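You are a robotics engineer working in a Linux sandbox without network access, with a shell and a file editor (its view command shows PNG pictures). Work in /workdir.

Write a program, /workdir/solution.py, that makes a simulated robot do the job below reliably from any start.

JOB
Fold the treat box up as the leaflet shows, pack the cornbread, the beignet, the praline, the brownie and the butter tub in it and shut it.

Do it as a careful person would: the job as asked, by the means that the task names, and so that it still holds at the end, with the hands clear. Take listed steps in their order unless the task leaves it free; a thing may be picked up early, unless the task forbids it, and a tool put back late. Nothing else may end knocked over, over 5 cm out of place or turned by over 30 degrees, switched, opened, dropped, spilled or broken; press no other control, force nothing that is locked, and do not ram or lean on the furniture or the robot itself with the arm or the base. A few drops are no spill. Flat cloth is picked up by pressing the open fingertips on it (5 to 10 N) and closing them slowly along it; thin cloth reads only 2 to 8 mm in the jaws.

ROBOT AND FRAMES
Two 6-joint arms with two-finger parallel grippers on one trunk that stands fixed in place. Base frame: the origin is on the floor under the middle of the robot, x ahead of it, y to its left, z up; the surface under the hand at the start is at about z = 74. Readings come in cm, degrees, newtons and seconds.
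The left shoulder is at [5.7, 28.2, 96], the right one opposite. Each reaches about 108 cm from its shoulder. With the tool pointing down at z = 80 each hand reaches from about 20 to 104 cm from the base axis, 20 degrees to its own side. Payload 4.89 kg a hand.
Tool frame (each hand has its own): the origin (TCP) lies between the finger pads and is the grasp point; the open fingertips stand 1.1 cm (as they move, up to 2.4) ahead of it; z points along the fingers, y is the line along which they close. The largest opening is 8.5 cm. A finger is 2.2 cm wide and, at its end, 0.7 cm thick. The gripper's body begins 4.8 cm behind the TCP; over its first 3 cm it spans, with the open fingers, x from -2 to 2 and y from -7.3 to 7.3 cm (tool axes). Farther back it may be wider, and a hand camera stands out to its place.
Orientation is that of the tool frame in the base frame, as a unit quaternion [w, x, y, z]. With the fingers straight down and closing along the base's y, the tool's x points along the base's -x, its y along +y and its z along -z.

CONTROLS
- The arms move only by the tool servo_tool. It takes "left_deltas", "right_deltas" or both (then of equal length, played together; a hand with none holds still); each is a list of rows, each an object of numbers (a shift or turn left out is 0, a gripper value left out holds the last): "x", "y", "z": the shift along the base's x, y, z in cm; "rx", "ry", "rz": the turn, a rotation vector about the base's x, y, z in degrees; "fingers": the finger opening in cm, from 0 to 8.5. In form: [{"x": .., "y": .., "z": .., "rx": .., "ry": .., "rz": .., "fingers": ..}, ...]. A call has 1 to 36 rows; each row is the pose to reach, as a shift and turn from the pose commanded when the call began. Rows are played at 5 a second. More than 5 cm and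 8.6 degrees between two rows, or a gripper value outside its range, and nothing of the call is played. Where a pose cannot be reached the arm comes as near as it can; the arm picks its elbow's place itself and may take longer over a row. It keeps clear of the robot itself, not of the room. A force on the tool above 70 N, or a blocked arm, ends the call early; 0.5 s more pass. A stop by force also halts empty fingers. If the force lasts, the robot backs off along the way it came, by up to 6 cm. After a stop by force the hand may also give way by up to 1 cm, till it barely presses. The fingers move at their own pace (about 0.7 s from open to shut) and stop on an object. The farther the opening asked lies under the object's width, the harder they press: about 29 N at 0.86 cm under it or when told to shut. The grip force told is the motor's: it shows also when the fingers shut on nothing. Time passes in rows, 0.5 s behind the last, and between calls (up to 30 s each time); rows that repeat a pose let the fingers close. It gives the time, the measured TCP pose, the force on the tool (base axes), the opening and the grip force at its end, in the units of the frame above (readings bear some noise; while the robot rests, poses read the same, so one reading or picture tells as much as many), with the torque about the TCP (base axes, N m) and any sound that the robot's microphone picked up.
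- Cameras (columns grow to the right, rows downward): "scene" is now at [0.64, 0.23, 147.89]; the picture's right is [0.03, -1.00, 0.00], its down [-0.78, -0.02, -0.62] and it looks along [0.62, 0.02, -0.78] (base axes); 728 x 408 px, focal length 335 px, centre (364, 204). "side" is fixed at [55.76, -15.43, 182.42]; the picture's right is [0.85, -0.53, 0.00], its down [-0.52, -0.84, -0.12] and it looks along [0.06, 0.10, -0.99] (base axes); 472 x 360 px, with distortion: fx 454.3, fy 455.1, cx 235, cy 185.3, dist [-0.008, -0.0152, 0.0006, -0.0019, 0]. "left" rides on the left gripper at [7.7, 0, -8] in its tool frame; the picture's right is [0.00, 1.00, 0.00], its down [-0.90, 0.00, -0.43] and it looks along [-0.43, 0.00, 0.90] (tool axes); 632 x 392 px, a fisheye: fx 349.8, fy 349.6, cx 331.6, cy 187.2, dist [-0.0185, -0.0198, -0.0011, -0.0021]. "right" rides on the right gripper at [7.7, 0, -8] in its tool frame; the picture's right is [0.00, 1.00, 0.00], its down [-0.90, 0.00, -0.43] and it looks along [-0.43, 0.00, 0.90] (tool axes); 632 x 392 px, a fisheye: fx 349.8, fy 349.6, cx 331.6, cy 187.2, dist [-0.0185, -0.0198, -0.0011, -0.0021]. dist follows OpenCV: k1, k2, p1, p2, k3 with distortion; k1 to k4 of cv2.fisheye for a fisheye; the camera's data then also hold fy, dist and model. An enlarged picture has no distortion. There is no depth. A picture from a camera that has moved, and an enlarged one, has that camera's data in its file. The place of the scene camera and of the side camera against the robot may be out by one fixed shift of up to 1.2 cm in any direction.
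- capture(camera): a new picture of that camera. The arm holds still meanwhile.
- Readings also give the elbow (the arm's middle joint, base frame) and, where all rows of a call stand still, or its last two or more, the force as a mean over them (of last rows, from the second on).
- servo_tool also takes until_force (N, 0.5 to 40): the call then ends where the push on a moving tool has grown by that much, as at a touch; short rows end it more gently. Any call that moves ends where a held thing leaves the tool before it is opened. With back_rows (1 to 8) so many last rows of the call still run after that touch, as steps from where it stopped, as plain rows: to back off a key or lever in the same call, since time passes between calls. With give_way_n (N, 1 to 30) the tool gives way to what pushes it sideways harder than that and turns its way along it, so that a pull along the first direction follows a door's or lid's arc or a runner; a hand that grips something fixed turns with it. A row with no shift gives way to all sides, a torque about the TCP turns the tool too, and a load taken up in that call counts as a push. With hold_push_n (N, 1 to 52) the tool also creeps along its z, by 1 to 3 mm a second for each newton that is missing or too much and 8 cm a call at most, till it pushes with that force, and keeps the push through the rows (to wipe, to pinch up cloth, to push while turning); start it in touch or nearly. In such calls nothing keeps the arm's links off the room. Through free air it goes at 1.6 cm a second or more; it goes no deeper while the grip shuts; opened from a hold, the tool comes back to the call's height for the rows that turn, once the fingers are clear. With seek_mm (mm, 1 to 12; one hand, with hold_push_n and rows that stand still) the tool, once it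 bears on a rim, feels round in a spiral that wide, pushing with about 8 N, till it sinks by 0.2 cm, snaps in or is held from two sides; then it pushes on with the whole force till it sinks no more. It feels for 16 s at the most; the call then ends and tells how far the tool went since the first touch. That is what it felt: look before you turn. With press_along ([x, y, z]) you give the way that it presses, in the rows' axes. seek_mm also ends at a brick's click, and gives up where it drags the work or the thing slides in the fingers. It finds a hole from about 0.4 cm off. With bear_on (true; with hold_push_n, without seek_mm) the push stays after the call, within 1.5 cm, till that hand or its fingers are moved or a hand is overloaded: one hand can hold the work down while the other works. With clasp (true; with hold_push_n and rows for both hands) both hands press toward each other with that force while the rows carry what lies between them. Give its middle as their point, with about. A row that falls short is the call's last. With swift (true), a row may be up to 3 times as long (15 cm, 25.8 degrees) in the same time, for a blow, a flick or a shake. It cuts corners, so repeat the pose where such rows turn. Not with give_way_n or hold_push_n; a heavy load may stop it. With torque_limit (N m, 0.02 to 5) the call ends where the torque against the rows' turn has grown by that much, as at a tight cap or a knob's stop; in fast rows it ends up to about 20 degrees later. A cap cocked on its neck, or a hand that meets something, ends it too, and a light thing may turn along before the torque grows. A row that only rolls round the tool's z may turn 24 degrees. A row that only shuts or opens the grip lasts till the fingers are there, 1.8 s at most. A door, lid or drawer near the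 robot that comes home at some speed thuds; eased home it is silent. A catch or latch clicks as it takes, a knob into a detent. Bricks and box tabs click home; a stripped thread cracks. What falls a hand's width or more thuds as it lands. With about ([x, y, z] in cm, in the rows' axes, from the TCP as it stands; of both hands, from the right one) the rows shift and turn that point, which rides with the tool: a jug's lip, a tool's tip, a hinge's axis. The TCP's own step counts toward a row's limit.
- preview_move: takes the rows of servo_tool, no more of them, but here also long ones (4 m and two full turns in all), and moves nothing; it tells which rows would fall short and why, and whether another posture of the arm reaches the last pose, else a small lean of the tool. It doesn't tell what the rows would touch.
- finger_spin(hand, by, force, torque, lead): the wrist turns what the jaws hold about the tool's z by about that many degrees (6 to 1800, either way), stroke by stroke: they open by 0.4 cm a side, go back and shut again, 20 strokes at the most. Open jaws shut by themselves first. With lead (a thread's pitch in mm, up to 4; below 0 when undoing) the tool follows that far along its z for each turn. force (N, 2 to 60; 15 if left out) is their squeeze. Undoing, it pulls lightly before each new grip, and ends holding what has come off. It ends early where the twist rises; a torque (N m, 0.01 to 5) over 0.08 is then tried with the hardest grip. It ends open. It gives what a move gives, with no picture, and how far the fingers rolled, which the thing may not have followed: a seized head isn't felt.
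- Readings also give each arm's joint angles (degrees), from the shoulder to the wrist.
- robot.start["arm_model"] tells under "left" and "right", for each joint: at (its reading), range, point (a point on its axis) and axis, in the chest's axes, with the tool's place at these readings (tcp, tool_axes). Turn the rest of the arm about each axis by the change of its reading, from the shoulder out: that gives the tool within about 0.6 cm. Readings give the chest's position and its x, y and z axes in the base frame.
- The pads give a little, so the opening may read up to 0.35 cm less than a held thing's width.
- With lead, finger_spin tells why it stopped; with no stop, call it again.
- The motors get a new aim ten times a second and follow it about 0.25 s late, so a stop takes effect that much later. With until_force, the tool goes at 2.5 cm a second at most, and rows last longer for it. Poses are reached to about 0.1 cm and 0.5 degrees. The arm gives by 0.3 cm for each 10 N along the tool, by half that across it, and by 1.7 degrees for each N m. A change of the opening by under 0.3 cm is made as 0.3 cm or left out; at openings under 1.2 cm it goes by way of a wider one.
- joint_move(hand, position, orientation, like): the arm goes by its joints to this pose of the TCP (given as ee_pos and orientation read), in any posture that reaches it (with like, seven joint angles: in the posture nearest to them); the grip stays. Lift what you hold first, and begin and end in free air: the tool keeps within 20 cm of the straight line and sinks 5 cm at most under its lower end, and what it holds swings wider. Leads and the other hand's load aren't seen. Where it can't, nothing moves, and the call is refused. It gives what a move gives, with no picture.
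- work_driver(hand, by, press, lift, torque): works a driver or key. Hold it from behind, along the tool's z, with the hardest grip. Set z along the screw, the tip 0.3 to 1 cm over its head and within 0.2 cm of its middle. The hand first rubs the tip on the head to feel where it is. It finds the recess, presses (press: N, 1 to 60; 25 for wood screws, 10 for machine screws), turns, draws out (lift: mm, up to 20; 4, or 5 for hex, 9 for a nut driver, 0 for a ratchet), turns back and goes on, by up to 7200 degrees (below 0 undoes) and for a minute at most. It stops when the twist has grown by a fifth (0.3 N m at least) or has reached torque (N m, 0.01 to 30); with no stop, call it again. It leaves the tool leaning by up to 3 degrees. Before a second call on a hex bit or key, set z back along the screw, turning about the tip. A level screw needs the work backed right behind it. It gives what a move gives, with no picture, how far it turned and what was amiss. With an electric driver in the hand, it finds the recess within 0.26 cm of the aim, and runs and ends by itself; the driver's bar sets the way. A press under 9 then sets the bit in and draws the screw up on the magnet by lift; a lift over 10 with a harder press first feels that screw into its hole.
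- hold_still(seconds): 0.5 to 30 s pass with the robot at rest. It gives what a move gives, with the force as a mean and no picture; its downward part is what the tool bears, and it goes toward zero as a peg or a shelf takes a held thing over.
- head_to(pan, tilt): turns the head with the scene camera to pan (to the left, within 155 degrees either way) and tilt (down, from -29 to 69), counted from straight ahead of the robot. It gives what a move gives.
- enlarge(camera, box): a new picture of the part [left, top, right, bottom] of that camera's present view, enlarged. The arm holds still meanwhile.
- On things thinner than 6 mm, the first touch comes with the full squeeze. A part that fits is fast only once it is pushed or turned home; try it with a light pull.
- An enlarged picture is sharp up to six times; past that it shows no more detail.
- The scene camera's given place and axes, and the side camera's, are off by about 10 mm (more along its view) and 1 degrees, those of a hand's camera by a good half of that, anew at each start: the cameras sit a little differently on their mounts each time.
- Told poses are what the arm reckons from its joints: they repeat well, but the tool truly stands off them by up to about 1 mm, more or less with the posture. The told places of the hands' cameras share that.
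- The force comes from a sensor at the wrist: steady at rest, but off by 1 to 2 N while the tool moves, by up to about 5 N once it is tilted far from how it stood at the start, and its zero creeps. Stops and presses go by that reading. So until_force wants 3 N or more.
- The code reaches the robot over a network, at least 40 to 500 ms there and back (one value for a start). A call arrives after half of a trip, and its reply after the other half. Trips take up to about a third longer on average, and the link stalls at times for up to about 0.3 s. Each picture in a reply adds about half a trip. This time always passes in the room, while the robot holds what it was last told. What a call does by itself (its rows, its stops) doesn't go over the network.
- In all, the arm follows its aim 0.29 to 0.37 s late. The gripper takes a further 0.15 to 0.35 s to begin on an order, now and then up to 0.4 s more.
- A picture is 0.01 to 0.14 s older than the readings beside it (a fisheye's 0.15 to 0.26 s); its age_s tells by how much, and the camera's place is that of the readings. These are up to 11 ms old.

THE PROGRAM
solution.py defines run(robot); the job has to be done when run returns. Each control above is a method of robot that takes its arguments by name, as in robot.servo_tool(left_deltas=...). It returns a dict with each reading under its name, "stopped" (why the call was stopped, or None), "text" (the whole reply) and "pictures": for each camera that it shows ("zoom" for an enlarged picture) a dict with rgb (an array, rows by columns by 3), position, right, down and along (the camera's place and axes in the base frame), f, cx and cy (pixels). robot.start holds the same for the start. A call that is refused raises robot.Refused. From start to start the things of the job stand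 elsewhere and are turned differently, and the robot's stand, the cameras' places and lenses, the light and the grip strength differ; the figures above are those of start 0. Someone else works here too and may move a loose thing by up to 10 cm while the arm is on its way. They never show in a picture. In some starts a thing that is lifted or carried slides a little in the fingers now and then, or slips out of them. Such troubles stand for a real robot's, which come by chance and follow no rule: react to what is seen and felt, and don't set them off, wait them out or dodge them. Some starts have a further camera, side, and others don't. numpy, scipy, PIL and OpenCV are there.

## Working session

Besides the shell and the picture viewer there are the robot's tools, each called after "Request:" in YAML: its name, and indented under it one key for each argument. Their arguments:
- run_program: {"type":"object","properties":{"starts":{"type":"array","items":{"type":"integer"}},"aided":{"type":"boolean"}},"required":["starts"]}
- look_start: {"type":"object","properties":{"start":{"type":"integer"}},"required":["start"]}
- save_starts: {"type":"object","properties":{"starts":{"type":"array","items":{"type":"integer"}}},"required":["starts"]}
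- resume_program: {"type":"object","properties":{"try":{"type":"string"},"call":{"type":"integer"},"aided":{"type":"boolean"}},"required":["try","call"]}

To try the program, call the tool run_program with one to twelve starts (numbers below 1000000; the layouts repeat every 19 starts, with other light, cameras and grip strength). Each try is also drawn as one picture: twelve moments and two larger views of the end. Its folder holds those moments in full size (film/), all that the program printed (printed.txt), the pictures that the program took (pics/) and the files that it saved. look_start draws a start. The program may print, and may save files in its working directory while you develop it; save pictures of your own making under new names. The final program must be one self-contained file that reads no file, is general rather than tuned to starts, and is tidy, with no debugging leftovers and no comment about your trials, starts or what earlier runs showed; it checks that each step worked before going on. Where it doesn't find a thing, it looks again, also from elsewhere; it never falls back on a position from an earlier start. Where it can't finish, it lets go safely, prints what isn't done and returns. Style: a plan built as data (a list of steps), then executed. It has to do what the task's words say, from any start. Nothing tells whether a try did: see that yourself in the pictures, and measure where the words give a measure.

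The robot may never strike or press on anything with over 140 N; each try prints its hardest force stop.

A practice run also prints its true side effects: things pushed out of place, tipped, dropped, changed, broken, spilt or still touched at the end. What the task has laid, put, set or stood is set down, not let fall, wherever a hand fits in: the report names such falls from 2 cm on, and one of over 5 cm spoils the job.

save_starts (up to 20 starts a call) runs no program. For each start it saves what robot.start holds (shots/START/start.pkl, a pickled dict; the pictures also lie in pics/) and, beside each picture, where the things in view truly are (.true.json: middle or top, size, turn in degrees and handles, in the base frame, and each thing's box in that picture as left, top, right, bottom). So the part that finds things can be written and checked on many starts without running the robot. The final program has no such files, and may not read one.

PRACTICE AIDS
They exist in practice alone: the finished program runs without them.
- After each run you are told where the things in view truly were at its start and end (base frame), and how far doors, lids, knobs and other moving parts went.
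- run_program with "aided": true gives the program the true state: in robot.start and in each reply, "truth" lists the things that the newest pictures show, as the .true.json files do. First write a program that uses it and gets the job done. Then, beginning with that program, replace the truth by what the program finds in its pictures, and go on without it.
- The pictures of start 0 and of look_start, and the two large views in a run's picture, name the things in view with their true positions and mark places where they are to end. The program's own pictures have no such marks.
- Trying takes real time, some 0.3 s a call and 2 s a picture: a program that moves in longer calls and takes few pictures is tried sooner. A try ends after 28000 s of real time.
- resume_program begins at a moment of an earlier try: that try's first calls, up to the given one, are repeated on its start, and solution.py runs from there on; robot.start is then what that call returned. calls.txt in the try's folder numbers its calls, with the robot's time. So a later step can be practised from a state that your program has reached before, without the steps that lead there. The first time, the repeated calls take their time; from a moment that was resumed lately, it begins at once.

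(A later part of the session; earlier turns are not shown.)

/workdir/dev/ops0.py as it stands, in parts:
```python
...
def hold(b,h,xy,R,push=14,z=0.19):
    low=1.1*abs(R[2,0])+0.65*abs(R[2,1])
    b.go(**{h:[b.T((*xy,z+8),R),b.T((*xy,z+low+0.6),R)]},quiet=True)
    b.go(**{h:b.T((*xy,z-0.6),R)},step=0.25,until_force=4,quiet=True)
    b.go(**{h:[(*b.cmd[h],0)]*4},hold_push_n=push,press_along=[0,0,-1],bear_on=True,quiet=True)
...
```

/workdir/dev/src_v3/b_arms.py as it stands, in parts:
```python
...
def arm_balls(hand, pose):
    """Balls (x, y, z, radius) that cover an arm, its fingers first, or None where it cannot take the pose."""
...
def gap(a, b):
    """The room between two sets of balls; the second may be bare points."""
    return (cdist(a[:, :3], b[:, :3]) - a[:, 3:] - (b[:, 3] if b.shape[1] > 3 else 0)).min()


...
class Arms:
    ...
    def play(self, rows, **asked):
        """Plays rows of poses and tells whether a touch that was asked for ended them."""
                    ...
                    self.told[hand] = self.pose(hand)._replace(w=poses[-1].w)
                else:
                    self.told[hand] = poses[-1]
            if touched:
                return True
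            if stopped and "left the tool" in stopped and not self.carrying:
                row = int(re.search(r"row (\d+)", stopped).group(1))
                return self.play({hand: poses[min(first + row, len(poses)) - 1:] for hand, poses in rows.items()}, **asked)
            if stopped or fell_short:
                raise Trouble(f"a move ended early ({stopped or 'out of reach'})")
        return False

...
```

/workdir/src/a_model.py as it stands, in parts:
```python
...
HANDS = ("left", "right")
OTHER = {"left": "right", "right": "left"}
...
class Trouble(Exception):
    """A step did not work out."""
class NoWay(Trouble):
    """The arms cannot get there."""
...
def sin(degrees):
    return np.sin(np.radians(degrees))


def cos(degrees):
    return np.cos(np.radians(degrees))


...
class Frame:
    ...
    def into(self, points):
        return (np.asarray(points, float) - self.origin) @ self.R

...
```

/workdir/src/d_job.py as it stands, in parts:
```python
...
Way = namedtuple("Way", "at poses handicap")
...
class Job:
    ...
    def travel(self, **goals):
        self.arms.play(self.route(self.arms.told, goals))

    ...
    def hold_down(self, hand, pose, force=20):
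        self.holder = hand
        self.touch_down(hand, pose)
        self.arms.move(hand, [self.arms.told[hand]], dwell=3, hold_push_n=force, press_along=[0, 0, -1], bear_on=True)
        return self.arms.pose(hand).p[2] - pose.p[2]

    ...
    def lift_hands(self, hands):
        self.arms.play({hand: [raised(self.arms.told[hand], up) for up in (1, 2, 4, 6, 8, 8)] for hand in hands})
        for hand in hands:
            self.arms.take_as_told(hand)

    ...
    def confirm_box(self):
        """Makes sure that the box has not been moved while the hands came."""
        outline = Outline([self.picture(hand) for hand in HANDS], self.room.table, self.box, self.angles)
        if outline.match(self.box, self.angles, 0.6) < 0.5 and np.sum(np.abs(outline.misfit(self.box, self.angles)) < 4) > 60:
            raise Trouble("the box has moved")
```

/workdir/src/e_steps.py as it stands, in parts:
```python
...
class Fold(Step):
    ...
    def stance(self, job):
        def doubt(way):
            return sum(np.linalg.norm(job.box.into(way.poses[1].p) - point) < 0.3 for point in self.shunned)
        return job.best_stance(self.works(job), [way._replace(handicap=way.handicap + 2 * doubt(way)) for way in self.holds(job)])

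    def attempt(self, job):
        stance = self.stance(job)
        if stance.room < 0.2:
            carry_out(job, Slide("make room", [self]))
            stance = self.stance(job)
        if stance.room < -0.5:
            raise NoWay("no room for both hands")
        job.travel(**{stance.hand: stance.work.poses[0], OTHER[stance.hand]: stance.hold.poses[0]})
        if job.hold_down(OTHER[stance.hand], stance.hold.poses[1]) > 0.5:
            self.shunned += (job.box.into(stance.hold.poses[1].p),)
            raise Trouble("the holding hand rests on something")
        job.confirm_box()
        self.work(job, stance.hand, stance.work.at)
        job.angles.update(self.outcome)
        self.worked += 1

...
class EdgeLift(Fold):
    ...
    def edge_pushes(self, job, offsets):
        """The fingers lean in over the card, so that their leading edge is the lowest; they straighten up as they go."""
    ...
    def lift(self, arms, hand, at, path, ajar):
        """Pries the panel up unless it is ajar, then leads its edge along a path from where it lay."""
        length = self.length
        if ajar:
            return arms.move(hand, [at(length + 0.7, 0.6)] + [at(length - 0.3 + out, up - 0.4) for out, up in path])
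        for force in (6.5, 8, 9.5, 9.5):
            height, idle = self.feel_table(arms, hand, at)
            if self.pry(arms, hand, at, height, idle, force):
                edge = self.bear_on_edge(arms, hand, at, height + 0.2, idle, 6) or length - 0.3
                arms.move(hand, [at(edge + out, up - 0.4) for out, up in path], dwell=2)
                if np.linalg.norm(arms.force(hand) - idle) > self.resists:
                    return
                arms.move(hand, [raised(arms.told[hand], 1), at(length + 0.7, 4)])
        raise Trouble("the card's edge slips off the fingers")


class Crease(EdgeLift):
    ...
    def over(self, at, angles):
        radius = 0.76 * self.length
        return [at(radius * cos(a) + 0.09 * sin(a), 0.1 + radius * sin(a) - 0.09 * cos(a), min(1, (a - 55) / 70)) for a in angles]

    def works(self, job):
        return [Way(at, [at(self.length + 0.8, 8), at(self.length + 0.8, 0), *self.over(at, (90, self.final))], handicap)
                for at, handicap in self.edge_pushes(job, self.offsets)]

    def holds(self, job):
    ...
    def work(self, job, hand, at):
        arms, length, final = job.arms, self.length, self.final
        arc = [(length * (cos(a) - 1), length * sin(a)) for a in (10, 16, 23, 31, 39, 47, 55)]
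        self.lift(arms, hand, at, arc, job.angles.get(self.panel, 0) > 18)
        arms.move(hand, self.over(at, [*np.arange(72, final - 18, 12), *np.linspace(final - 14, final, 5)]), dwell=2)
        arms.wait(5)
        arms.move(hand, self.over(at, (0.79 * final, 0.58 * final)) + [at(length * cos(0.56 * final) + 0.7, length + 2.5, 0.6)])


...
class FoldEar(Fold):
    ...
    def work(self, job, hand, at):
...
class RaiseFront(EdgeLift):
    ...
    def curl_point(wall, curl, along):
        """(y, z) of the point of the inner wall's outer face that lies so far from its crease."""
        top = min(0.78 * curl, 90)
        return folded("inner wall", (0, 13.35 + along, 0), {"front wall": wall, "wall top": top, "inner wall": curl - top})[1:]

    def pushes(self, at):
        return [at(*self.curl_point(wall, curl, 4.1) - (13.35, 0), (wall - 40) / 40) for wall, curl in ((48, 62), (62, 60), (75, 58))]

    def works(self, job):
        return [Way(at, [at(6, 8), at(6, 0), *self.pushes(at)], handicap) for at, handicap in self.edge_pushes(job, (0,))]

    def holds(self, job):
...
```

```bash
cd /workdir; cat src/d_job.py; cat /tmp/q.py
```

```text
# ---------------------------------------------------------------- choosing and reaching poses

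# A way for a hand to do its part: `at` gives its poses, `poses` are samples of them, the first one in free air.
Way = namedtuple("Way", "at poses handicap")
Stance = namedtuple("Stance", "room hand work hold")
ENOUGH = 2.0


def parked(hand):
    side = 1 if hand == "left" else -1
    return [Pose(vec(x, y * side, 108), DOWN, 8.5) for x, y in ((42, 34), (42, 48), (36, 60), (28, 40), (48, 20))]


def views(hand, point, turn=0, distances=(31, 25), slants=(0, 15, 30, 42)):
    """Poses from which a hand's camera looks at a point, the best first."""
    shoulder = heading(vec(6, 42 if hand == "left" else -42, 0) - point)
    poses = []
    for aside, slant, distance in product((0, 30, -30, 60, -60), slants, distances):
        camera = shoulder + turn + aside
        R = tool(camera, camera, slant - 15)
        eye = point + distance * vec(sin(slant) * cos(camera), sin(slant) * sin(camera), cos(slant))
        poses.append(Pose(eye - R @ vec(7.7, 0, -8), R, 8.5))
    return poses


class Job:
    """The robot at work, with what it knows of the room, the box and the foods."""

    def __init__(self, robot):
        self.robot, self.arms = robot, Arms(robot)
        self.cameras = {"scene": Camera(1.5, 1), "left": Camera(0.6, 0.6), "right": Camera(0.6, 0.6)}
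        self.room = self.board = self.box = self.holder = None
        self.angles, self.angles_seen, self.foods, self.packed = {}, {}, {}, {}

    def card(self, *shapes):
        """Points on the standing card as it is, and as it is with some creases at other angles."""
        return self.box.out(np.vstack([card_points({**self.angles, **shape}) for shape in shapes or [{}]]))

    def room_for(self, hand, poses):
        """The room that an arm has through some poses, and the balls that it fills.

        A tightly bent elbow counts as little room where shut fingers graze the table: the arm chatters there.
        """
        balls = [arm_balls(hand, pose) for pose in poses]
        room = min(map(self.room.clearance, balls))
        if room < -10:
            return -20.0, None
        joints = np.array([arm_joints(hand, pose)[0] for pose in poses])
        if np.ptp(joints[:, 5]) > 250:
            return -20.0, None
        grazing = [b[0, 2] < TABLE_HEIGHT + 1.6 and pose.w == 0 for b, pose in zip(balls, poses)]
        elbow_room = max((152 - joints[grazing, 2].max(initial=0)) / 5, 0.35)
        return min(room, elbow_room, 0.5 + np.abs(joints[:, None] - JOINT_LIMITS).min() / 3), np.vstack(balls)

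    def best_hand(self, ways):
        """The hand, and the way for it, that leave the most room."""
        def score(choice):
            return min(self.room_for(choice[0], choice[1].poses)[0], 2 * ENOUGH) - choice[1].handicap

        choice = max(product(HANDS, ways), key=score)
        if score(choice) < -1:
            raise NoWay("no hand reaches the box")
        return choice

    def best_stance(self, works, holds):
        """The working hand and the ways of both hands that leave the most room."""
        best, best_score = Stance(-20.0, None, None, None), -20.0
        for hand in HANDS:
            holders = []
            for hold in holds:
                room, balls = self.room_for(OTHER[hand], hold.poses)
                if balls is not None:
                    holders.append((min(room, ENOUGH), hold, balls))
            holders.sort(key=lambda holder: holder[1].handicap - holder[0])
            for work in works:
                room, balls = self.room_for(hand, work.poses)
                for hold_room, hold, hold_balls in holders:
                    crossed = (work.poses[1].p - hold.poses[1].p)[1] * (1 if hand == "right" else -1)
                    handicap = work.handicap + hold.handicap + max(crossed, 0) / 15
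                    if min(room, hold_room) - handicap > best_score:
                        least = min(room, hold_room, gap(balls, hold_balls))
                        if least - handicap > best_score:
                            best, best_score = Stance(least, hand, work, hold), least - handicap
        return best

    def clear_pose(self, hand, poses, others):
        """The first of the poses that is well clear of all, also of the other hand at some poses; else the clearest."""
        card = self.card()
        other = [arm_balls(OTHER[hand], pose) for pose in others]

        def room(pose):
            balls = arm_balls(hand, pose)
            if balls is None:
                return -20.0
            return min(3.5, self.room.clearance(balls), gap(balls, card), *(gap(balls, b) for b in other if b is not None))
        return max(poses, key=room)

    def route_room(self, starts, rows, card, needed=-10.0):
        """The least room along rows of poses, a hand with none staying at its start."""
        balls = {hand: arm_balls(hand, starts[hand]) for hand in HANDS}
        least = np.inf
        for poses in zip(*rows.values()):
            for hand, pose in zip(rows, poses):
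                balls[hand] = arm_balls(hand, pose)
                least = min(least, self.room.clearance(balls[hand]))
                if least < needed:
                    return least
                least = min(least, gap(balls[hand][:HAND_BALLS], card))
            if all(b is not None for b in balls.values()):
                least = min(least, gap(*balls.values()))
        return least

    def route(self, starts, goals):
        """Rows that take one or both hands to poses in free air by a way that is clear."""
        card = self.card()

        def ways(hand):
            a, b = starts[hand], goals[hand]
            outward = vec(0, 12 if hand == "left" else -12, 0)
            yield [a, b, b, b]
            for lift, shift in ((5, 0), (5, 1), (14, 0), (14, 1), (24, 0), (24, 1.7)):
                top = min(max(a.p[2], b.p[2]) + lift, 118)
                yield [a, *(end._replace(p=vec(*end.p[:2], top) + shift * outward) for end in (a, b)), b]
            yield [a, raised(a, 6), parked(hand)[0]._replace(w=a.w), raised(b, 6), b]

        def schedules(paths):
            yield paths
            for first in HANDS if len(paths) == 2 else ():
                early, late = paths[first], paths[OTHER[first]]
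                yield {first: early[:-1] + early[-2:-1] * (len(late) - 2) + early[-1:],
                       OTHER[first]: late[:1] * (len(early) - 2) + late}

        def detours():
            dice = np.random.default_rng(0)
            for _ in range(300):
                paths = {}
                for hand, b in goals.items():
                    a = starts[hand]
                    vias = [end._replace(p=vec(*(end.p[:2] + dice.normal(0, 14, 2)), dice.uniform(92, 120))) for end in (a, b)]
                    paths[hand] = [a, raised(a, dice.uniform(0, 8)), *vias, raised(b, dice.uniform(0, 8)), b]
                yield from schedules(paths)

        def length(paths):
            return sum(np.linalg.norm(b.p - a.p) * (1 + 0.1 * len(path)) for path in paths.values() for a, b in zip(path, path[1:]))

        at_ends = min(self.route_room(starts, {hand: [poses[hand]] for hand in goals}, card) for poses in (starts, goals))
        needed = np.clip(at_ends - 0.3, -1.5, 1.0)
        choices = [dict(zip(goals, paths)) for paths in product(*map(ways, goals))]
        for paths in chain(sorted((paths for choice in choices for paths in schedules(choice)), key=length), detours()):
            rows = rows_through(paths)
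            if self.route_room(starts, rows, card, needed) >= needed:
                return rows
        raise NoWay("no clear way for the arms")

    def travel(self, **goals):
        self.arms.play(self.route(self.arms.told, goals))

    def travel_alone(self, hand, poses):
        """Takes a hand to the first of some poses, and the other hand out of the way of all of them."""
        other = OTHER[hand]
        self.travel(**{hand: poses[0], other: self.clear_pose(other, parked(other), poses)})

    def touch_down(self, hand, pose):
        """Lowers a hand till it touches the card, which is due at this pose."""
        if self.arms.lower(hand, raised(pose, 1), 0.5, 5):
            raise Trouble("something stands in the hand's way")
        if not self.arms.move(hand, [raised(pose, -0.7)], step=0.3, until_force=4):
            raise Trouble("the hand found nothing to press on")

    def hold_down(self, hand, pose, force=20):
        self.holder = hand
        self.touch_down(hand, pose)
        self.arms.move(hand, [self.arms.told[hand]], dwell=3, hold_push_n=force, press_along=[0, 0, -1], bear_on=True)
        return self.arms.pose(hand).p[2] - pose.p[2]

    def let_go(self):
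        """Lifts the holding hand off the card."""
        hand, self.holder = self.holder, None
        if hand:
            self.lift_hands([hand])

    def lift_hands(self, hands):
        self.arms.play({hand: [raised(self.arms.told[hand], up) for up in (1, 2, 4, 6, 8, 8)] for hand in hands})
        for hand in hands:
            self.arms.take_as_told(hand)

    def back_off(self):
        """Opens any grip and takes the hands off the work, the holding one last, or else both together."""
        arms = self.arms
        low = [hand for hand in HANDS if arms.pose(hand).p[2] < TABLE_HEIGHT + 20]
        try:
            for hand in low:
                pose = arms.told[hand]
                if hand != self.holder:
                    if arms.pose(hand).w > 0.15 and arms.reply[hand + "_finger_force"] > 1:
                        pose = pose._replace(w=min(arms.pose(hand).w + 1.5, 8.5))
                        arms.move(hand, [pose], dwell=3)
                    arms.move(hand, [pose._replace(p=pose.p - 8 * pose.R[:, 2])], step=2, dwell=1)
                    arms.take_as_told(hand)
            self.let_go()
        except Trouble:
            self.holder = None
            self.lift_hands(low)

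    # ------------------------------------------------------------ looking

    def picture(self, camera):
        return Picture(self.robot.capture(camera=camera)["pictures"][camera], self.cameras[camera])

    def look(self, **choices):
        """Pictures of the named hands, each from the first of its poses that is clear; another hand is parked."""
        goals = {}
        for hand in [*choices, *(hand for hand in HANDS if hand not in choices)]:
            goals[hand] = self.clear_pose(hand, choices.get(hand, []) + parked(hand), list(goals.values()))
        self.travel(**goals)
        self.arms.wait(0.5)
        return [self.picture(hand) for hand in choices]

    def inspect(self, unsure=()):
        """Looks at the box with both hands for its place and angles. If it is gone, the head camera looks for it."""
        self.let_go()
        fits = []
        for lost in (False, True):
            if lost:
                self.look()
                self.box, unsure = find_box(self.picture("scene"), self.room.table, self.angles), [*self.angles, *unsure]
            pictures = self.look(left=views("left", self.box.out((0, 10, 0))), right=views("right", self.box.out((0, -14, 0))))
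            for thought in (self.angles, self.angles_seen):
                outline = Outline(pictures, self.room.table, self.box, thought)
                box, angles = outline.fit(self.box, thought, unsure)
                fits.append((outline.match(box, angles), box, angles))
                match, box, angles = max(fits, key=lambda fit: fit[0])
                if match > (0.7 if lost else 0.85):
                    self.box, self.angles, self.angles_seen = box, angles, dict(angles)
                    return
        raise Trouble("the box is not seen clearly")

    def confirm_box(self):
        """Makes sure that the box has not been moved while the hands came."""
        outline = Outline([self.picture(hand) for hand in HANDS], self.room.table, self.box, self.angles)
        if outline.match(self.box, self.angles, 0.6) < 0.5 and np.sum(np.abs(outline.misfit(self.box, self.angles)) < 4) > 60:
            raise Trouble("the box has moved")
import sys; A=sys.argv[1:]; sys.argv=['x']; __name__='x'
exec(open('/workdir/dev/iv.py').read())
REH[0]=1
for run in A:
    for s in (1,11):
        job=loadjob(run,s); st=make_plan()[s]; t=time.time(); job.box=g=st.best_place(job,st.folds); o=[]; t=time.time()-t
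        for f in st.folds:
            S=f.stance(job); job.angles={**job.angles,**f.outcome}
            o.append(f"{S.hand[0]}{S.room:.1f}/{arm_joints(S.hand,S.work.poses[1])[0][2]:.0f}/{arm_joints(OTHER[S.hand],S.hold.poses[1])[0][2]:.0f}" if S.hand else '-')
        print(run[4:],s,job.room.table.into(g.origin)[:2].round(0),round(wrap(g.yaw-job.room.table.yaw)),f"{t:.0f}s",*o,flush=True)
```

```bash
cd /workdir; cat src/g_plan.py src/f_pack.py; sed -n 1,80p src/a_model.py
```

```text
# ---------------------------------------------------------------- the plan

ATTEMPTS = 4


def make_plan():
    tray = [fold_side("far"), fold_side("near"),
            *(FoldEar(side, end) for end in ("back", "front") for side in ("near", "far")),
            RaiseFront(), TuckFront()]
    lid = [fold_wing("far"), fold_wing("near"), fold_flap(), LiftLid(), RaiseLid()]
    shut = ShutLid()
    return [Survey(), Slide("slide the blank to where both hands reach it", tray), *tray, LockFront(),
            Slide("slide the tray up to the cutting board", lid + [shut]), *lid, *map(Pack, FOODS), shut, Withdraw()]


def survives(job, action):
    """What an action returns; where it runs into trouble, the hands back off and None is returned."""
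    try:
        return action(job)
    except (Trouble, job.robot.Refused) as trouble:
        print(f"  {trouble}")
    try:
        job.back_off()
    except (Trouble, job.robot.Refused) as trouble:
        print(f"  the hands could not back off: {trouble}")
    return None


def carry_out(job, step):
    for _ in range(ATTEMPTS):
        survives(job, step.attempt)
        done = survives(job, step.review)
        if done or done is None and survives(job, step.review):
            return True
    return False


def run(robot):
    job, plan = Job(robot), make_plan()
    for index, step in enumerate(plan):
        print(step.name)
        if not carry_out(job, step):
            survives(job, Job.back_off)
            print("Not done: " + "; ".join(left.name for left in plan[index:]))
            return
    print("The box is folded, packed and shut.")


Grasp = namedtuple("Grasp", "score hand turn lean opening slot_turn")


class Pack(Step):
    """Lifts a food with a light grip and sets it down in its slot in the box."""

    GRIP_HEIGHT, HOVER, CARRY = 0.75, 2.6, 7.0

    def __init__(self, item):
        self.name, self.item, self.food = f"pack the {item}", item, FOODS[item]
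        self.grips = 0

    def find(self, job):
        """Looks for the foods that are not yet packed: on the cutting board first, then on either side of it."""
        table, names = job.room.table, [name for name in FOODS if name not in job.packed]

        def allowed(points):
            x, y, _ = np.moveaxis(job.box.into(points), -1, 0)
            return (np.abs(table.into(points)[..., 0] - 11) < 11.5) & ((np.abs(x) > 10) | (np.abs(y + 5) > 14))

        job.foods = {}
        for along, turn in ((0, 0), (-10, 45), (10, -45)):
            point = job.board.origin + table.R @ vec(0, along, 0)
            picture, = job.look(left=views("left", point, turn, (28, 24)))
            for name, lump in find_foods(picture, names, job.board, allowed).items():
                job.foods[name], _ = fit_food(picture, FOODS[name], self.resting(job, lump), 1)
            if self.item in job.foods:
                return
        raise Trouble(f"the {self.item} is not in view")

    @staticmethod
    def resting(job, point, yaw=0.0):
        """The frame of a food at this point, on the cutting board or else on the table."""
        on_board = (np.abs(job.board.into(point)[:2]) < BOARD[0][:, :2].max(0)).all()
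        return Frame((*point[:2], TABLE_HEIGHT + BOARD_HEIGHT * on_board), yaw)

    def at_food(self, job, grasp, up=0.0, w=None):
        w = grasp.opening if w is None else w
        return job.foods[self.item].tip((0, 0, self.GRIP_HEIGHT + up), tool(grasp.turn, grasp.turn, grasp.lean), w)

    def at_slot(self, job, grasp, up=0.0, w=None):
        w = self.food.width if w is None else w
        return job.box.tip((*self.food.slot[:2], CARD + self.GRIP_HEIGHT + up), tool(grasp.slot_turn, grasp.slot_turn, grasp.lean), w)

    def grasps(self, job):
        """The grasps that leave room for the fingers between the foods and for the arm, the best first."""
        place, food, card = job.foods[self.item], self.food, job.card()
        others = np.vstack([job.box.out(along_outline([(*corner, 0) for corner in PANELS["base"].outline], 0.5))] +
                           [frame.out(along_outline(food_faces(FOODS[name])[3], 0.5))
                            for name, frame in {**job.foods, **job.packed}.items() if name != self.item])
        grasps = []
        for turn, lean in product(range(0, 360, 90 if food.squareness > 2 else 15), (0, 12, -12, 22, -22)):
            across, along, _ = moved(place, (0, 0, turn)).into(others).T
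            beside = np.abs(across - 1.2 * sin(lean)) < 1.5 + 1.2 * abs(sin(lean))
            spare = np.min(np.abs(along[beside]), initial=9) - food.width / 2 - 0.85
            for hand, slot_turn in product(HANDS, (food.slot[2] + 90, food.slot[2] - 90)):
                grasp = Grasp(0, hand, turn, lean, food.width + np.clip(spare, 0.7, 1.8), slot_turn)
                poses = [at(job, grasp, up) for up in (0, self.CARRY) for at in (self.at_food, self.at_slot)]
                room, balls = job.room_for(hand, poses)
                if balls is not None:
                    room = min(room, *(gap(arm_balls(hand, pose)[:HAND_BALLS], card) + 1.0 for pose in poses[:2]))
                    swing = abs(arm_joints(hand, poses[0])[0][5] - arm_joints(hand, poses[1])[0][5])
                    grasps.append(grasp._replace(score=min(room, 1.2, 2 * spare - 0.8) - abs(lean) / 60 - swing / 900))
        return sorted((grasp for grasp in grasps if grasp.score > -1), key=lambda grasp: -grasp.score)

    def come_over(self, job):
        """Takes a hand over the food for the best grasp that has a clear way on to the slot; returns both."""
        for grasp in self.grasps(job)[:6]:
            hand, other = grasp.hand, OTHER[grasp.hand]
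            ends = [at(job, grasp, self.CARRY, self.food.width) for at in (self.at_food, self.at_slot)]
            aside = job.clear_pose(other, parked(other), ends)
            try:
                way = job.route({hand: ends[0], other: aside}, {hand: ends[1]})[hand]
            except NoWay:
                continue
            job.travel(**{hand: self.at_food(job, grasp, self.CARRY), other: aside})
            return grasp, way
        raise NoWay(f"no room to take the {self.item}")

    def hover(self, job):
        """Brings a hand just over the food, following it if it has been moved; returns the grasp and the way on."""
        for _ in range(4):
            if self.item not in job.foods:
                self.find(job)
            (grasp, way), thought = self.come_over(job), job.foods[self.item]
            job.arms.move(grasp.hand, [self.at_food(job, grasp, self.HOVER)], step=2, dwell=3)
            if (np.abs(job.box.into(thought.origin)[:2]) < (8.6, 7.46)).all():
                return grasp, way
            place, seen = fit_food(job.picture(grasp.hand), self.food, thought, 1.5)
            turn = wrap(place.yaw - thought.yaw, 90) if self.food.squareness > 2 else 0
            if seen > 0.5 and np.linalg.norm(place.origin - thought.origin) < 0.6 and abs(turn) < 12:
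                job.foods[self.item] = Frame(place.origin, thought.yaw + turn)
                return grasp, way
            job.arms.move(grasp.hand, [self.at_food(job, grasp, self.CARRY)])
            job.foods = {}
        raise Trouble(f"the {self.item} does not lie where it was seen")

    def grip(self, job, grasp):
        """Closes the fingers a little further each time, till they hold without denting; returns their opening."""
        arms, hand, (widest, narrowest) = job.arms, grasp.hand, self.food.grip
        self.grips += 1
        for w in np.arange(widest, narrowest - 0.12, -0.04):
            arms.move(hand, [self.at_food(job, grasp, 0, w + 0.5)], dwell=3)
            arms.move(hand, [self.at_food(job, grasp, 0, w)], dwell=4)
            squeeze = arms.squeeze(hand)
            if squeeze > 0.4 * self.grips + (1.0 if w > narrowest else 0.2):
                break
        if squeeze < 0.35:
            arms.move(hand, [self.at_food(job, grasp)], dwell=3)
            raise Trouble(f"the fingers do not feel the {self.item}")
        return w

    def set_down(self, job, grasp, at, w):
        """Lowers the held food till it rests, lets it go and lifts the hand."""
        arms, hand, wide = job.arms, grasp.hand, self.food.width + 0.6
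        arms.move(hand, [at(job, grasp, 3, w)], step=1.5, dwell=1)
        arms.lower(hand, at(job, grasp, 0, w), 0.3, 4)
        arms.carrying = False
        up = (arms.told[hand].p - at(job, grasp, 0, w).p)[2]
        arms.move(hand, [at(job, grasp, up, wide)], dwell=4)
        arms.move(hand, [at(job, grasp, self.CARRY, wide)], step=1.5)

    def carry(self, job, grasp, way, w):
        """Takes the gripped food over its slot; where the arm does not get there, it puts the food back."""
        arms, hand = job.arms, grasp.hand
        arms.carrying = True
        arms.move(hand, [self.at_food(job, grasp, up, w) for up in (0.5, 1.2)], dwell=4)
        if arms.squeeze(hand) < 0.3:
            arms.carrying = False
            arms.move(hand, [self.at_food(job, grasp, 0.6, w), self.at_food(job, grasp, 0.6)], dwell=3)
            raise Trouble(f"the {self.item} slips out of the fingers")
        try:
            arms.move(hand, [self.at_food(job, grasp, self.CARRY, w)], step=2)
            arms.move(hand, [pose._replace(w=w) for pose in way])
        except Trouble:
            arms.wait(0.5)
            if arms.squeeze(hand) > 0.3:
                job.travel(**{hand: self.at_food(job, grasp, self.CARRY, w)})
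                self.set_down(job, grasp, self.at_food, w)
            raise

    def attempt(self, job):
        arms, (grasp, way) = job.arms, self.hover(job)
        try:
            arms.move(grasp.hand, [self.at_food(job, grasp, self.HOVER)], dwell=1)
            if arms.lower(grasp.hand, self.at_food(job, grasp), 0.3, 3.5):
                raise Trouble(f"the fingers came down on something by the {self.item}")
            w = self.grip(job, grasp)
            self.carry(job, grasp, way, w)
            self.set_down(job, grasp, self.at_slot, w)
        finally:
            arms.carrying = False
            del job.foods[self.item]

    def review(self, job):
        """A food that lies in the box but off its slot is taken up again, where that can be done."""
        picture, = job.look(left=views("left", job.box.out(2 * Y), 0, (30, 26)))
        place = find_in_box(picture, self.food, job.box, job.packed.values())
        if place is None:
            return False
        job.foods[self.item] = place
        askew = abs(wrap(place.yaw - job.box.yaw, 90)) if self.food.squareness > 4 else 0
        astray = np.linalg.norm(job.box.into(place.origin)[:2] - self.food.slot[:2])
        if (astray > 1.2 or askew > 17) and self.grips < ATTEMPTS - 1 and self.grasps(job):
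            return False
        job.packed[self.item] = job.foods.pop(self.item)
        return True


class Withdraw(Step):
    name = "take the hands clear"

    def attempt(self, job):
        job.look()

    def review(self, job):
        return all(job.arms.pose(hand).p[2] > TABLE_HEIGHT + 25 for hand in HANDS)
"""Folds the flat treat box as its leaflet shows, packs the five foods in it and shuts it.

Lengths are in cm and angles in degrees. The box frame has its origin on the table under the middle
of the box's base, y toward the front wall and x across, toward the side that is farther from the robot.
"""
import re
from collections import namedtuple
from copy import copy
from itertools import chain, cycle, product

import cv2
import numpy as np
from scipy.optimize import least_squares, linear_sum_assignment
from scipy.spatial import KDTree
from scipy.spatial.distance import cdist
from scipy.spatial.transform import Rotation

HANDS = ("left", "right")
OTHER = {"left": "right", "right": "left"}
X, Y, Z = np.eye(3)
DOWN = np.diag([-1.0, 1.0, -1.0])
Pose = namedtuple("Pose", "p R w")


class Trouble(Exception):
    """A step did not work out."""


class NoWay(Trouble):
    """The arms cannot get there."""


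# ---------------------------------------------------------------- geometry

def vec(*values):
    return np.array(values, float)


def sin(degrees):
    return np.sin(np.radians(degrees))


def cos(degrees):
    return np.cos(np.radians(degrees))


def wrap(degrees, period=360):
    return (degrees + period / 2) % period - period / 2


def heading(v):
    return np.degrees(np.arctan2(v[1], v[0]))


def turned(rotvec):
    return cv2.Rodrigues(np.radians(np.asarray(rotvec, float)))[0]


def rotvec_of(R):
    return np.degrees(Rotation.from_matrix(R).as_rotvec())


def tool(camera, toward=0.0, lean=0.0):
    """Fingers down with the hand camera at one heading, then the wrist leant toward another."""
    return turned(lean * vec(-sin(toward), cos(toward), 0)) @ turned((camera + 180) * Z) @ DOWN


def tip_length(w):
    """How far the fingertips stand ahead of the TCP at opening w."""
    return np.sqrt(5.715 ** 2 - (w / 2 - 0.6) ** 2) - 3.26


class Frame:
    """A place and a heading on the table."""

    def __init__(self, origin, yaw):
        self.origin, self.yaw, self.R = vec(*origin), float(yaw), turned(yaw * Z)

    def out(self, points):
        return np.asarray(points, float) @ self.R.T + self.origin
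```

```bash
cd /workdir; ls; ls tries 2>/dev/null | tail -20; cat dev/iv.py; cat dev/mk2.sh; cat dev/quiet.py
```

```text
dev
pics
runs
shots
solution.py
src
start0
"iv.py run state left right [unsure...] : replays inspect on saved pictures"
import sys,os,json,glob
os.environ['OMP_NUM_THREADS']='1'
exec(''.join(open(f).read() for f in sorted(glob.glob('/workdir/src/[a-g]_*.py')))+open('/workdir/dev/dbg2.py').read())
from PIL import Image
def loadjob(run,state):
    d=pickle.load(open(f'/workdir/runs/{run}/state{state}.pkl','rb'))[2]
    class R: start={h+k:v for h in HANDS for k,v in (('_ee_pos',[50,0,100]),('_orientation',[0,0,1,0]),('_grip_width',8))}
    job=Job(R); job.__dict__.update(unpack(d)); return job
def pic(job,run,name):
    p=f'/workdir/runs/{run}/pics/{name}'; d=json.load(open(p+'.json')); d={k:(np.array(v) if isinstance(v,list) else v) for k,v in d.items()}
    d['rgb']=np.array(Image.open(p+'.png').convert('RGB')); return Picture(d,job.cameras[name.split('_')[1]])
def draw(outline,box,angles,out):
    ims=[]
    for picture,rays in outline.views:
        im=picture.data['rgb'].copy(); m=picture.misfit(rays,box,card_faces(angles))
        a=np.arccos(rays[:,2:]); px=picture.centre+picture.focal*rays[:,:2]/np.sin(a)*a*picture.stretch(a)
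        for p,e in zip(px,m): cv2.circle(im,tuple(int(v) for v in p),1,(0,255,0) if abs(e)<0.25 else (255,255,0) if abs(e)>4 else (255,0,0) if e>0 else (255,0,255),-1)
        ims.append(im)
    Image.fromarray(np.hstack(ims)).save(out)
if __name__=='__main__':
    run,state,l,r=sys.argv[1:5]; job=loadjob(run,state); step=make_plan()[int(state)]
    job.angles.update(getattr(step,'outcome',{})); unsure=list(getattr(step,'outcome',{}))
    ps=[pic(job,run,l+'_left'),pic(job,run,r+'_right')]
    o=Outline(ps,job.room.table,job.box,job.angles); t=time.time(); box,angles=o.fit(job.box,job.angles,unsure)
    print(o.match(box,angles),off(box,job.box),{k:round(angles[k]) for k in unsure},time.time()-t,{k:c.mount for k,c in job.cameras.items()})
    draw(o,box,angles,sys.argv[5])
#!/bin/bash
# mk2.sh [extra.py|-] [run_dir state_index]
cd /workdir; cat src/[a-g]_*.py dev/dbg2.py > solution.py
if [ -n "$1" ] && [ "$1" != "-" ]; then cat $1 >> solution.py; fi
if [ -n "$2" ]; then python3 - "$2" "$3" <<'PY'
import sys,base64,glob,pickle
d=glob.glob(f'/workdir/runs/{sys.argv[1]}*')[0]; f=glob.glob(f'{d}/**/state{sys.argv[2]}.pkl',recursive=True)[0]
b=open(f,'rb').read(); print(d,'call',pickle.loads(b)[1])
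open('/workdir/solution.py','a').write(f'STATE={base64.b64encode(b)!r}\n')
PY
fi
import builtins
FULL=open('full.txt','w'); STEP=['']; SAWS=[0]
def print(*a,**k):
    line=' '.join(map(str,a)); FULL.write(line+'\n'); FULL.flush()
    if line[0].isdigit(): STEP[0]=line.split()[0]; SAWS[0]=0; return
    w=line.split()
    if w[0]=='saw':
        SAWS[0]+=1
        if (SAWS[0]==1 or STEP[0]=='1') and float(re.search(r' m([\d.]+)/',line).group(1))>0.9: return
    if w[0] in('survey','goal','hover','off') or 'click, click' in line or line.startswith('   put True'): return
    if w[0]=='stance' and float(w[1])>0.45: return
    if w[0]=='confirm' and float(w[1][1:5])>0.62: return
    if w[0]=='grip' and 0.9<float(w[-1][:-1])<3.6: return
    builtins.print(STEP[0]+':',' '.join(w))
```

```bash
cd /workdir; cat src/[a-g]_*.py > solution.py; ls runs | tail -16; cat runs/096_start191/printed.txt | tail -20; tail -30 runs/096_start191/calls.txt | cut -c1-260
```

```text
095_start190
095_start192
095_start197
095_start198
095_start200
095_start204
096_start191
096_start193
096_start194
096_start195
096_start196
096_start199
096_start201
097_start191
098_start191
099_start191
fold in the far back ear
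fold in the near front ear
fold in the far front ear
fold up the front wall
roll the inner wall over the ears
press the tabs home
slide the tray up to the cutting board
fold up the far wing
fold up the near wing
  a move ended early (out of reach)
  a move ended early (out of reach)
  a move ended early (out of reach)
  a move ended early (out of reach)
  a move ended early (out of reach)
  a move ended early (out of reach)
  the box has moved
  a move ended early (out of reach)
  a move ended early (out of reach)
  a move ended early (out of reach)
Not done: fold up the near wing; fold up the flap; lift the lid off the table; fold up the back wall; pack the cornbread; pack the beignet; pack the praline; pack the brownie; pack the butter tub; shut the lid; take the hands clear
357 819.8 s servo_tool
358 823.2 s servo_tool
359 825.2 s servo_tool
360 826.9 s servo_tool
361 827.1 s capture
362 827.5 s capture
363 829.5 s servo_tool
364 831.8 s servo_tool
365 833.4 s servo_tool
366 835.1 s servo_tool
367 836.9 s servo_tool
368 838.4 s servo_tool
369 839.8 s servo_tool
370 841.3 s servo_tool
371 842.8 s servo_tool
372 846.0 s servo_tool
373 848.5 s servo_tool
374 850.4 s servo_tool
375 851.9 s servo_tool
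376 853.4 s servo_tool
377 854.9 s servo_tool
378 856.3 s servo_tool
379 858.6 s servo_tool
380 860.1 s servo_tool
381 862.1 s servo_tool
382 863.3 s servo_tool
383 865.0 s servo_tool
384 867.1 s servo_tool
385 868.3 s servo_tool
386 870.2 s servo_tool
```

```bash
cd /workdir; time python3 /tmp/q.py 081_start39 081_start78 088_start53 088_start75 086_start46 081_start44 088_start76; ls -d runs/08*_start* | tr '\n' ' '
```

```text
start39 1 [ 20. -52.] 10 36s l1.0/69/149 l1.9/82/124 r0.9/155/90 r2.0/136/104 r2.0/148/113 l2.0/85/150 l2.0/96/145 l2.0/105/145
start39 11 [ 17. -36.] 10 21s l0.8/49/156 l0.8/62/124 r2.0/141/86 r2.0/139/129 r2.0/139/129 r2.0/137/129
start78 1 [ 18. -42.] -10 91s r2.0/139/93 l1.5/84/132 l-3.7/39/131 r2.0/141/105 l0.1/96/151 l-0.0/72/151 l0.3/90/139 l1.9/103/139
start78 11 [ 12. -33.] 30 30s l0.7/35/143 r0.3/157/74 r2.0/141/76 r2.0/125/121 r2.0/125/121 r2.0/122/121
start53 1 [ 18. -42.] 10 31s r1.0/130/108 l2.0/98/144 r0.9/157/105 r2.0/132/117 l1.9/111/143 l2.0/100/146 l2.0/111/148 l2.0/118/148
start53 11 [ 14. -33.] 20 18s l0.9/61/153 l0.9/60/133 r2.0/139/97 r2.0/136/136 r2.0/135/136 r2.0/133/136
start75 1 [ 20. -51.] 10 41s l1.0/71/150 l1.9/84/124 r0.7/156/91 r2.0/137/105 r2.0/148/122 l2.0/86/152 l2.0/97/146 l2.0/106/146
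start75 11 [ 17. -35.] 10 21s l0.8/51/147 l0.8/65/125 r2.0/142/83 r2.0/141/130 r2.0/141/130 r2.0/138/130
start46 1 [ 17. -41.] 0 2s r2.0/131/113 l2.0/111/146 l1.6/81/118 r2.0/136/123 l2.0/122/153 l1.5/108/145 l1.6/118/148 l2.0/124/152
start46 11 [ 17. -37.] 10 27s l0.8/56/148 l0.8/69/124 r2.0/141/86 r2.0/141/133 r2.0/141/133 r2.0/139/133
start44 1 [ 17. -42.] 10 9s l1.6/73/151 l2.0/87/139 r1.9/153/93 r2.0/128/107 r2.0/147/117 l2.0/88/149 l2.0/100/143 l2.0/108/143
start44 11 [ 16. -32.] 10 21s l0.9/35/151 l1.1/47/131 r2.0/136/79 r2.0/134/124 r2.0/134/124 r2.0/131/124
start76 1 [ 11. -41.] 0 16s l2.0/38/97 r2.0/99/68 r1.9/91/81 r2.0/50/93 r2.0/109/105 l2.0/73/73 l1.6/82/77 l2.0/93/69
start76 11 [ 12. -34.] -40 21s r0.8/81/58 r2.0/114/49 r2.0/100/58 r0.4/97/92 r0.4/97/92 r0.4/96/92
runs/080_start64 runs/081_start39 runs/081_start42 runs/081_start43 runs/081_start44 runs/081_start60 runs/081_start78 runs/082_start43 runs/083_start43 runs/084_start43 runs/085_start43 runs/086_start46 runs/086_start47 runs/086_start49 runs/086_start51 runs/086_start62 runs/086_start69 runs/087_start47 runs/088_start52 runs/088_start53 runs/088_start54 runs/088_start55 runs/088_start75 runs/088_start76 runs/089_start52 
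real	6m46.336s
user	6m46.159s
sys	0m0.056s
```

```bash
cd /workdir; python3 - <<'EOF'
import re
def sub(f,a,b):
    s=open(f).read(); assert s.count(a)==1,(f,a,s.count(a)); open(f,'w').write(s.replace(a,b))
sub('src/e_steps.py','''        return [Way(at, [at(self.length + 0.8, 8), at(self.length + 0.8, 0), *self.over(at, (90, self.final))], handicap)
                for at, handicap in self.edge_pushes(job, self.offsets)]
''','''        length = self.length
        return [Way(at, [at(length + 0.8, 8), at(length + 0.8, 0), at(length * cos(55), length * sin(55) - 0.4),
                         *self.over(at, (72, 96, self.final)), self.away(at)], handicap)
                for at, handicap in self.edge_pushes(job, self.offsets)]
''')
sub('src/e_steps.py','''self.over(at, (0.79 * final, 0.58 * final)) + [at(length * cos(0.56 * final) + 0.7, length + 2.5, 0.6)])
''','''self.over(at, (0.79 * final, 0.58 * final)) + [self.away(at)])
''')
sub('src/e_steps.py','''min(1, (a - 55) / 70)) for a in angles]
''','''min(1, (a - 55) / 70)) for a in angles]

    def away(self, at):
        return at(self.length * cos(0.56 * self.final) + 0.7, self.length + 2.5, 0.6)
''')
sub('src/e_steps.py','''        return [Way(at, [at(6, 8), at(6, 0), *self.pushes(at)], handicap) for at, handicap in self.edge_pushes(job, (0,))]
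''','''        return [Way(at, [at(6, 8), at(6, 0), at(*self.curl_point(36, 60, 5.22) - (13.35, 0.6)), *self.pushes(at)], handicap)
                for at, handicap in self.edge_pushes(job, (0,))]
''')
sub('src/e_steps.py','''        if job.hold_down(OTHER[stance.hand], stance.hold.poses[1]) > 0.5:
            self.shunned += (job.box.into(stance.hold.poses[1].p),)
            raise Trouble("the holding hand rests on something")
        job.confirm_box()
        self.work(job, stance.hand, stance.work.at)
''','''        spot = job.box.into(stance.hold.poses[1].p)
        try:
            if job.hold_down(OTHER[stance.hand], stance.hold.poses[1]) > 0.5:
                raise NoWay("the holding hand rests on something")
            job.confirm_box()
            self.work(job, stance.hand, stance.work.at)
        except NoWay:
            self.shunned += (spot,)
            raise
''')
sub('src/b_arms.py','''            if stopped or fell_short:
                raise Trouble(f"a move ended early ({stopped or 'out of reach'})")
''','''            if stopped:
                raise Trouble(f"a move ended early ({stopped})")
            if fell_short:
                raise NoWay("a move fell short")
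''')
sub('src/d_job.py','''            self.holder = None
            self.lift_hands(low)
''','''            self.holder = None
            self.lift_hands(low)
        self.part_arms()

    def part_arms(self):
        """Shifts the hands apart where the arms have come too near each other to travel."""
        balls = [arm_balls(hand, self.arms.told[hand]) for hand in HANDS]
        if all(b is not None for b in balls) and gap(*balls) < -0.5:
            self.arms.play({hand: [pose._replace(p=pose.p + shift * (Y if hand == "left" else -Y)) for shift in (2, 4, 4)]
                            for hand, pose in self.arms.told.items()})
''')
EOF
sed -n 80,204p src/a_model.py | grep -n "class Panel\|inner wall\|def folded" 
(timeout 500 python3 /tmp/q.py 081_start39 088_start75 > /tmp/qa.txt 2>&1 &) ; (timeout 500 python3 /tmp/q.py 081_start78 088_start53 > /tmp/qb.txt 2>&1 &); sleep 200; cat /tmp/qa.txt /tmp/qb.txt
```

```text
38:        "inner wall": Panel("wall top", (0, 13.35), (0, 1), both_halves([(8.37, 13.35), (8.08, 18.57)])),
49:        panels[f"{name} tab"] = Panel("inner wall", (0, 18.57), (0, 1), [(x * sx, y) for x, y in tab])
61:def folded(name, points, angles):
start39 1 [ 20. -52.] 10 42s l1.0/69/149 l2.0/82/126 r0.9/155/90 r2.0/136/104 r2.0/148/113 l2.0/85/150 l2.0/96/145 l2.0/105/145
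start39 11 [ 14. -37.] 20 41s l0.9/53/151 l0.7/57/131 r2.0/138/88 r2.0/134/132 r2.0/133/132 r2.0/131/132
start75 1 [ 20. -51.] 10 48s l1.0/71/150 l2.0/84/127 r0.7/156/91 r2.0/137/105 r2.0/148/122 l2.0/86/152 l2.0/97/146 l2.0/106/146
start75 11 [ 13. -37.] 30 38s l0.7/59/146 l1.5/56/125 r2.0/141/93 r2.0/128/133 r2.0/128/133 r2.0/125/133
start78 1 [ 18. -42.] -10 103s r2.0/139/93 l1.5/84/132 l-3.7/39/131 r2.0/141/105 l0.1/96/151 l-0.0/72/151 l0.3/90/139 l1.9/103/139
start78 11 [ 12. -33.] 30 39s l0.7/35/143 r0.3/157/74 r2.0/141/76 r2.0/125/121 r2.0/125/121 r2.0/122/121
start53 1 [ 18. -42.] 10 33s r1.0/130/108 l2.0/98/144 r0.9/157/105 r2.0/132/117 l1.9/111/143 l2.0/100/146 l2.0/111/148 l2.0/118/148
```

```bash
cd /workdir; cat src/[a-g]_*.py > solution.py; cp solution.py dev/final_v3.py; python3 -c "import ast;ast.parse(open('solution.py').read())"; cat /tmp/qb.txt
```

```text
start78 1 [ 18. -42.] -10 103s r2.0/139/93 l1.5/84/132 l-3.7/39/131 r2.0/141/105 l0.1/96/151 l-0.0/72/151 l0.3/90/139 l1.9/103/139
start78 11 [ 12. -33.] 30 39s l0.7/35/143 r0.3/157/74 r2.0/141/76 r2.0/125/121 r2.0/125/121 r2.0/122/121
start53 1 [ 18. -42.] 10 33s r1.0/130/108 l2.0/98/144 r0.9/157/105 r2.0/132/117 l1.9/111/143 l2.0/100/146 l2.0/111/148 l2.0/118/148
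```

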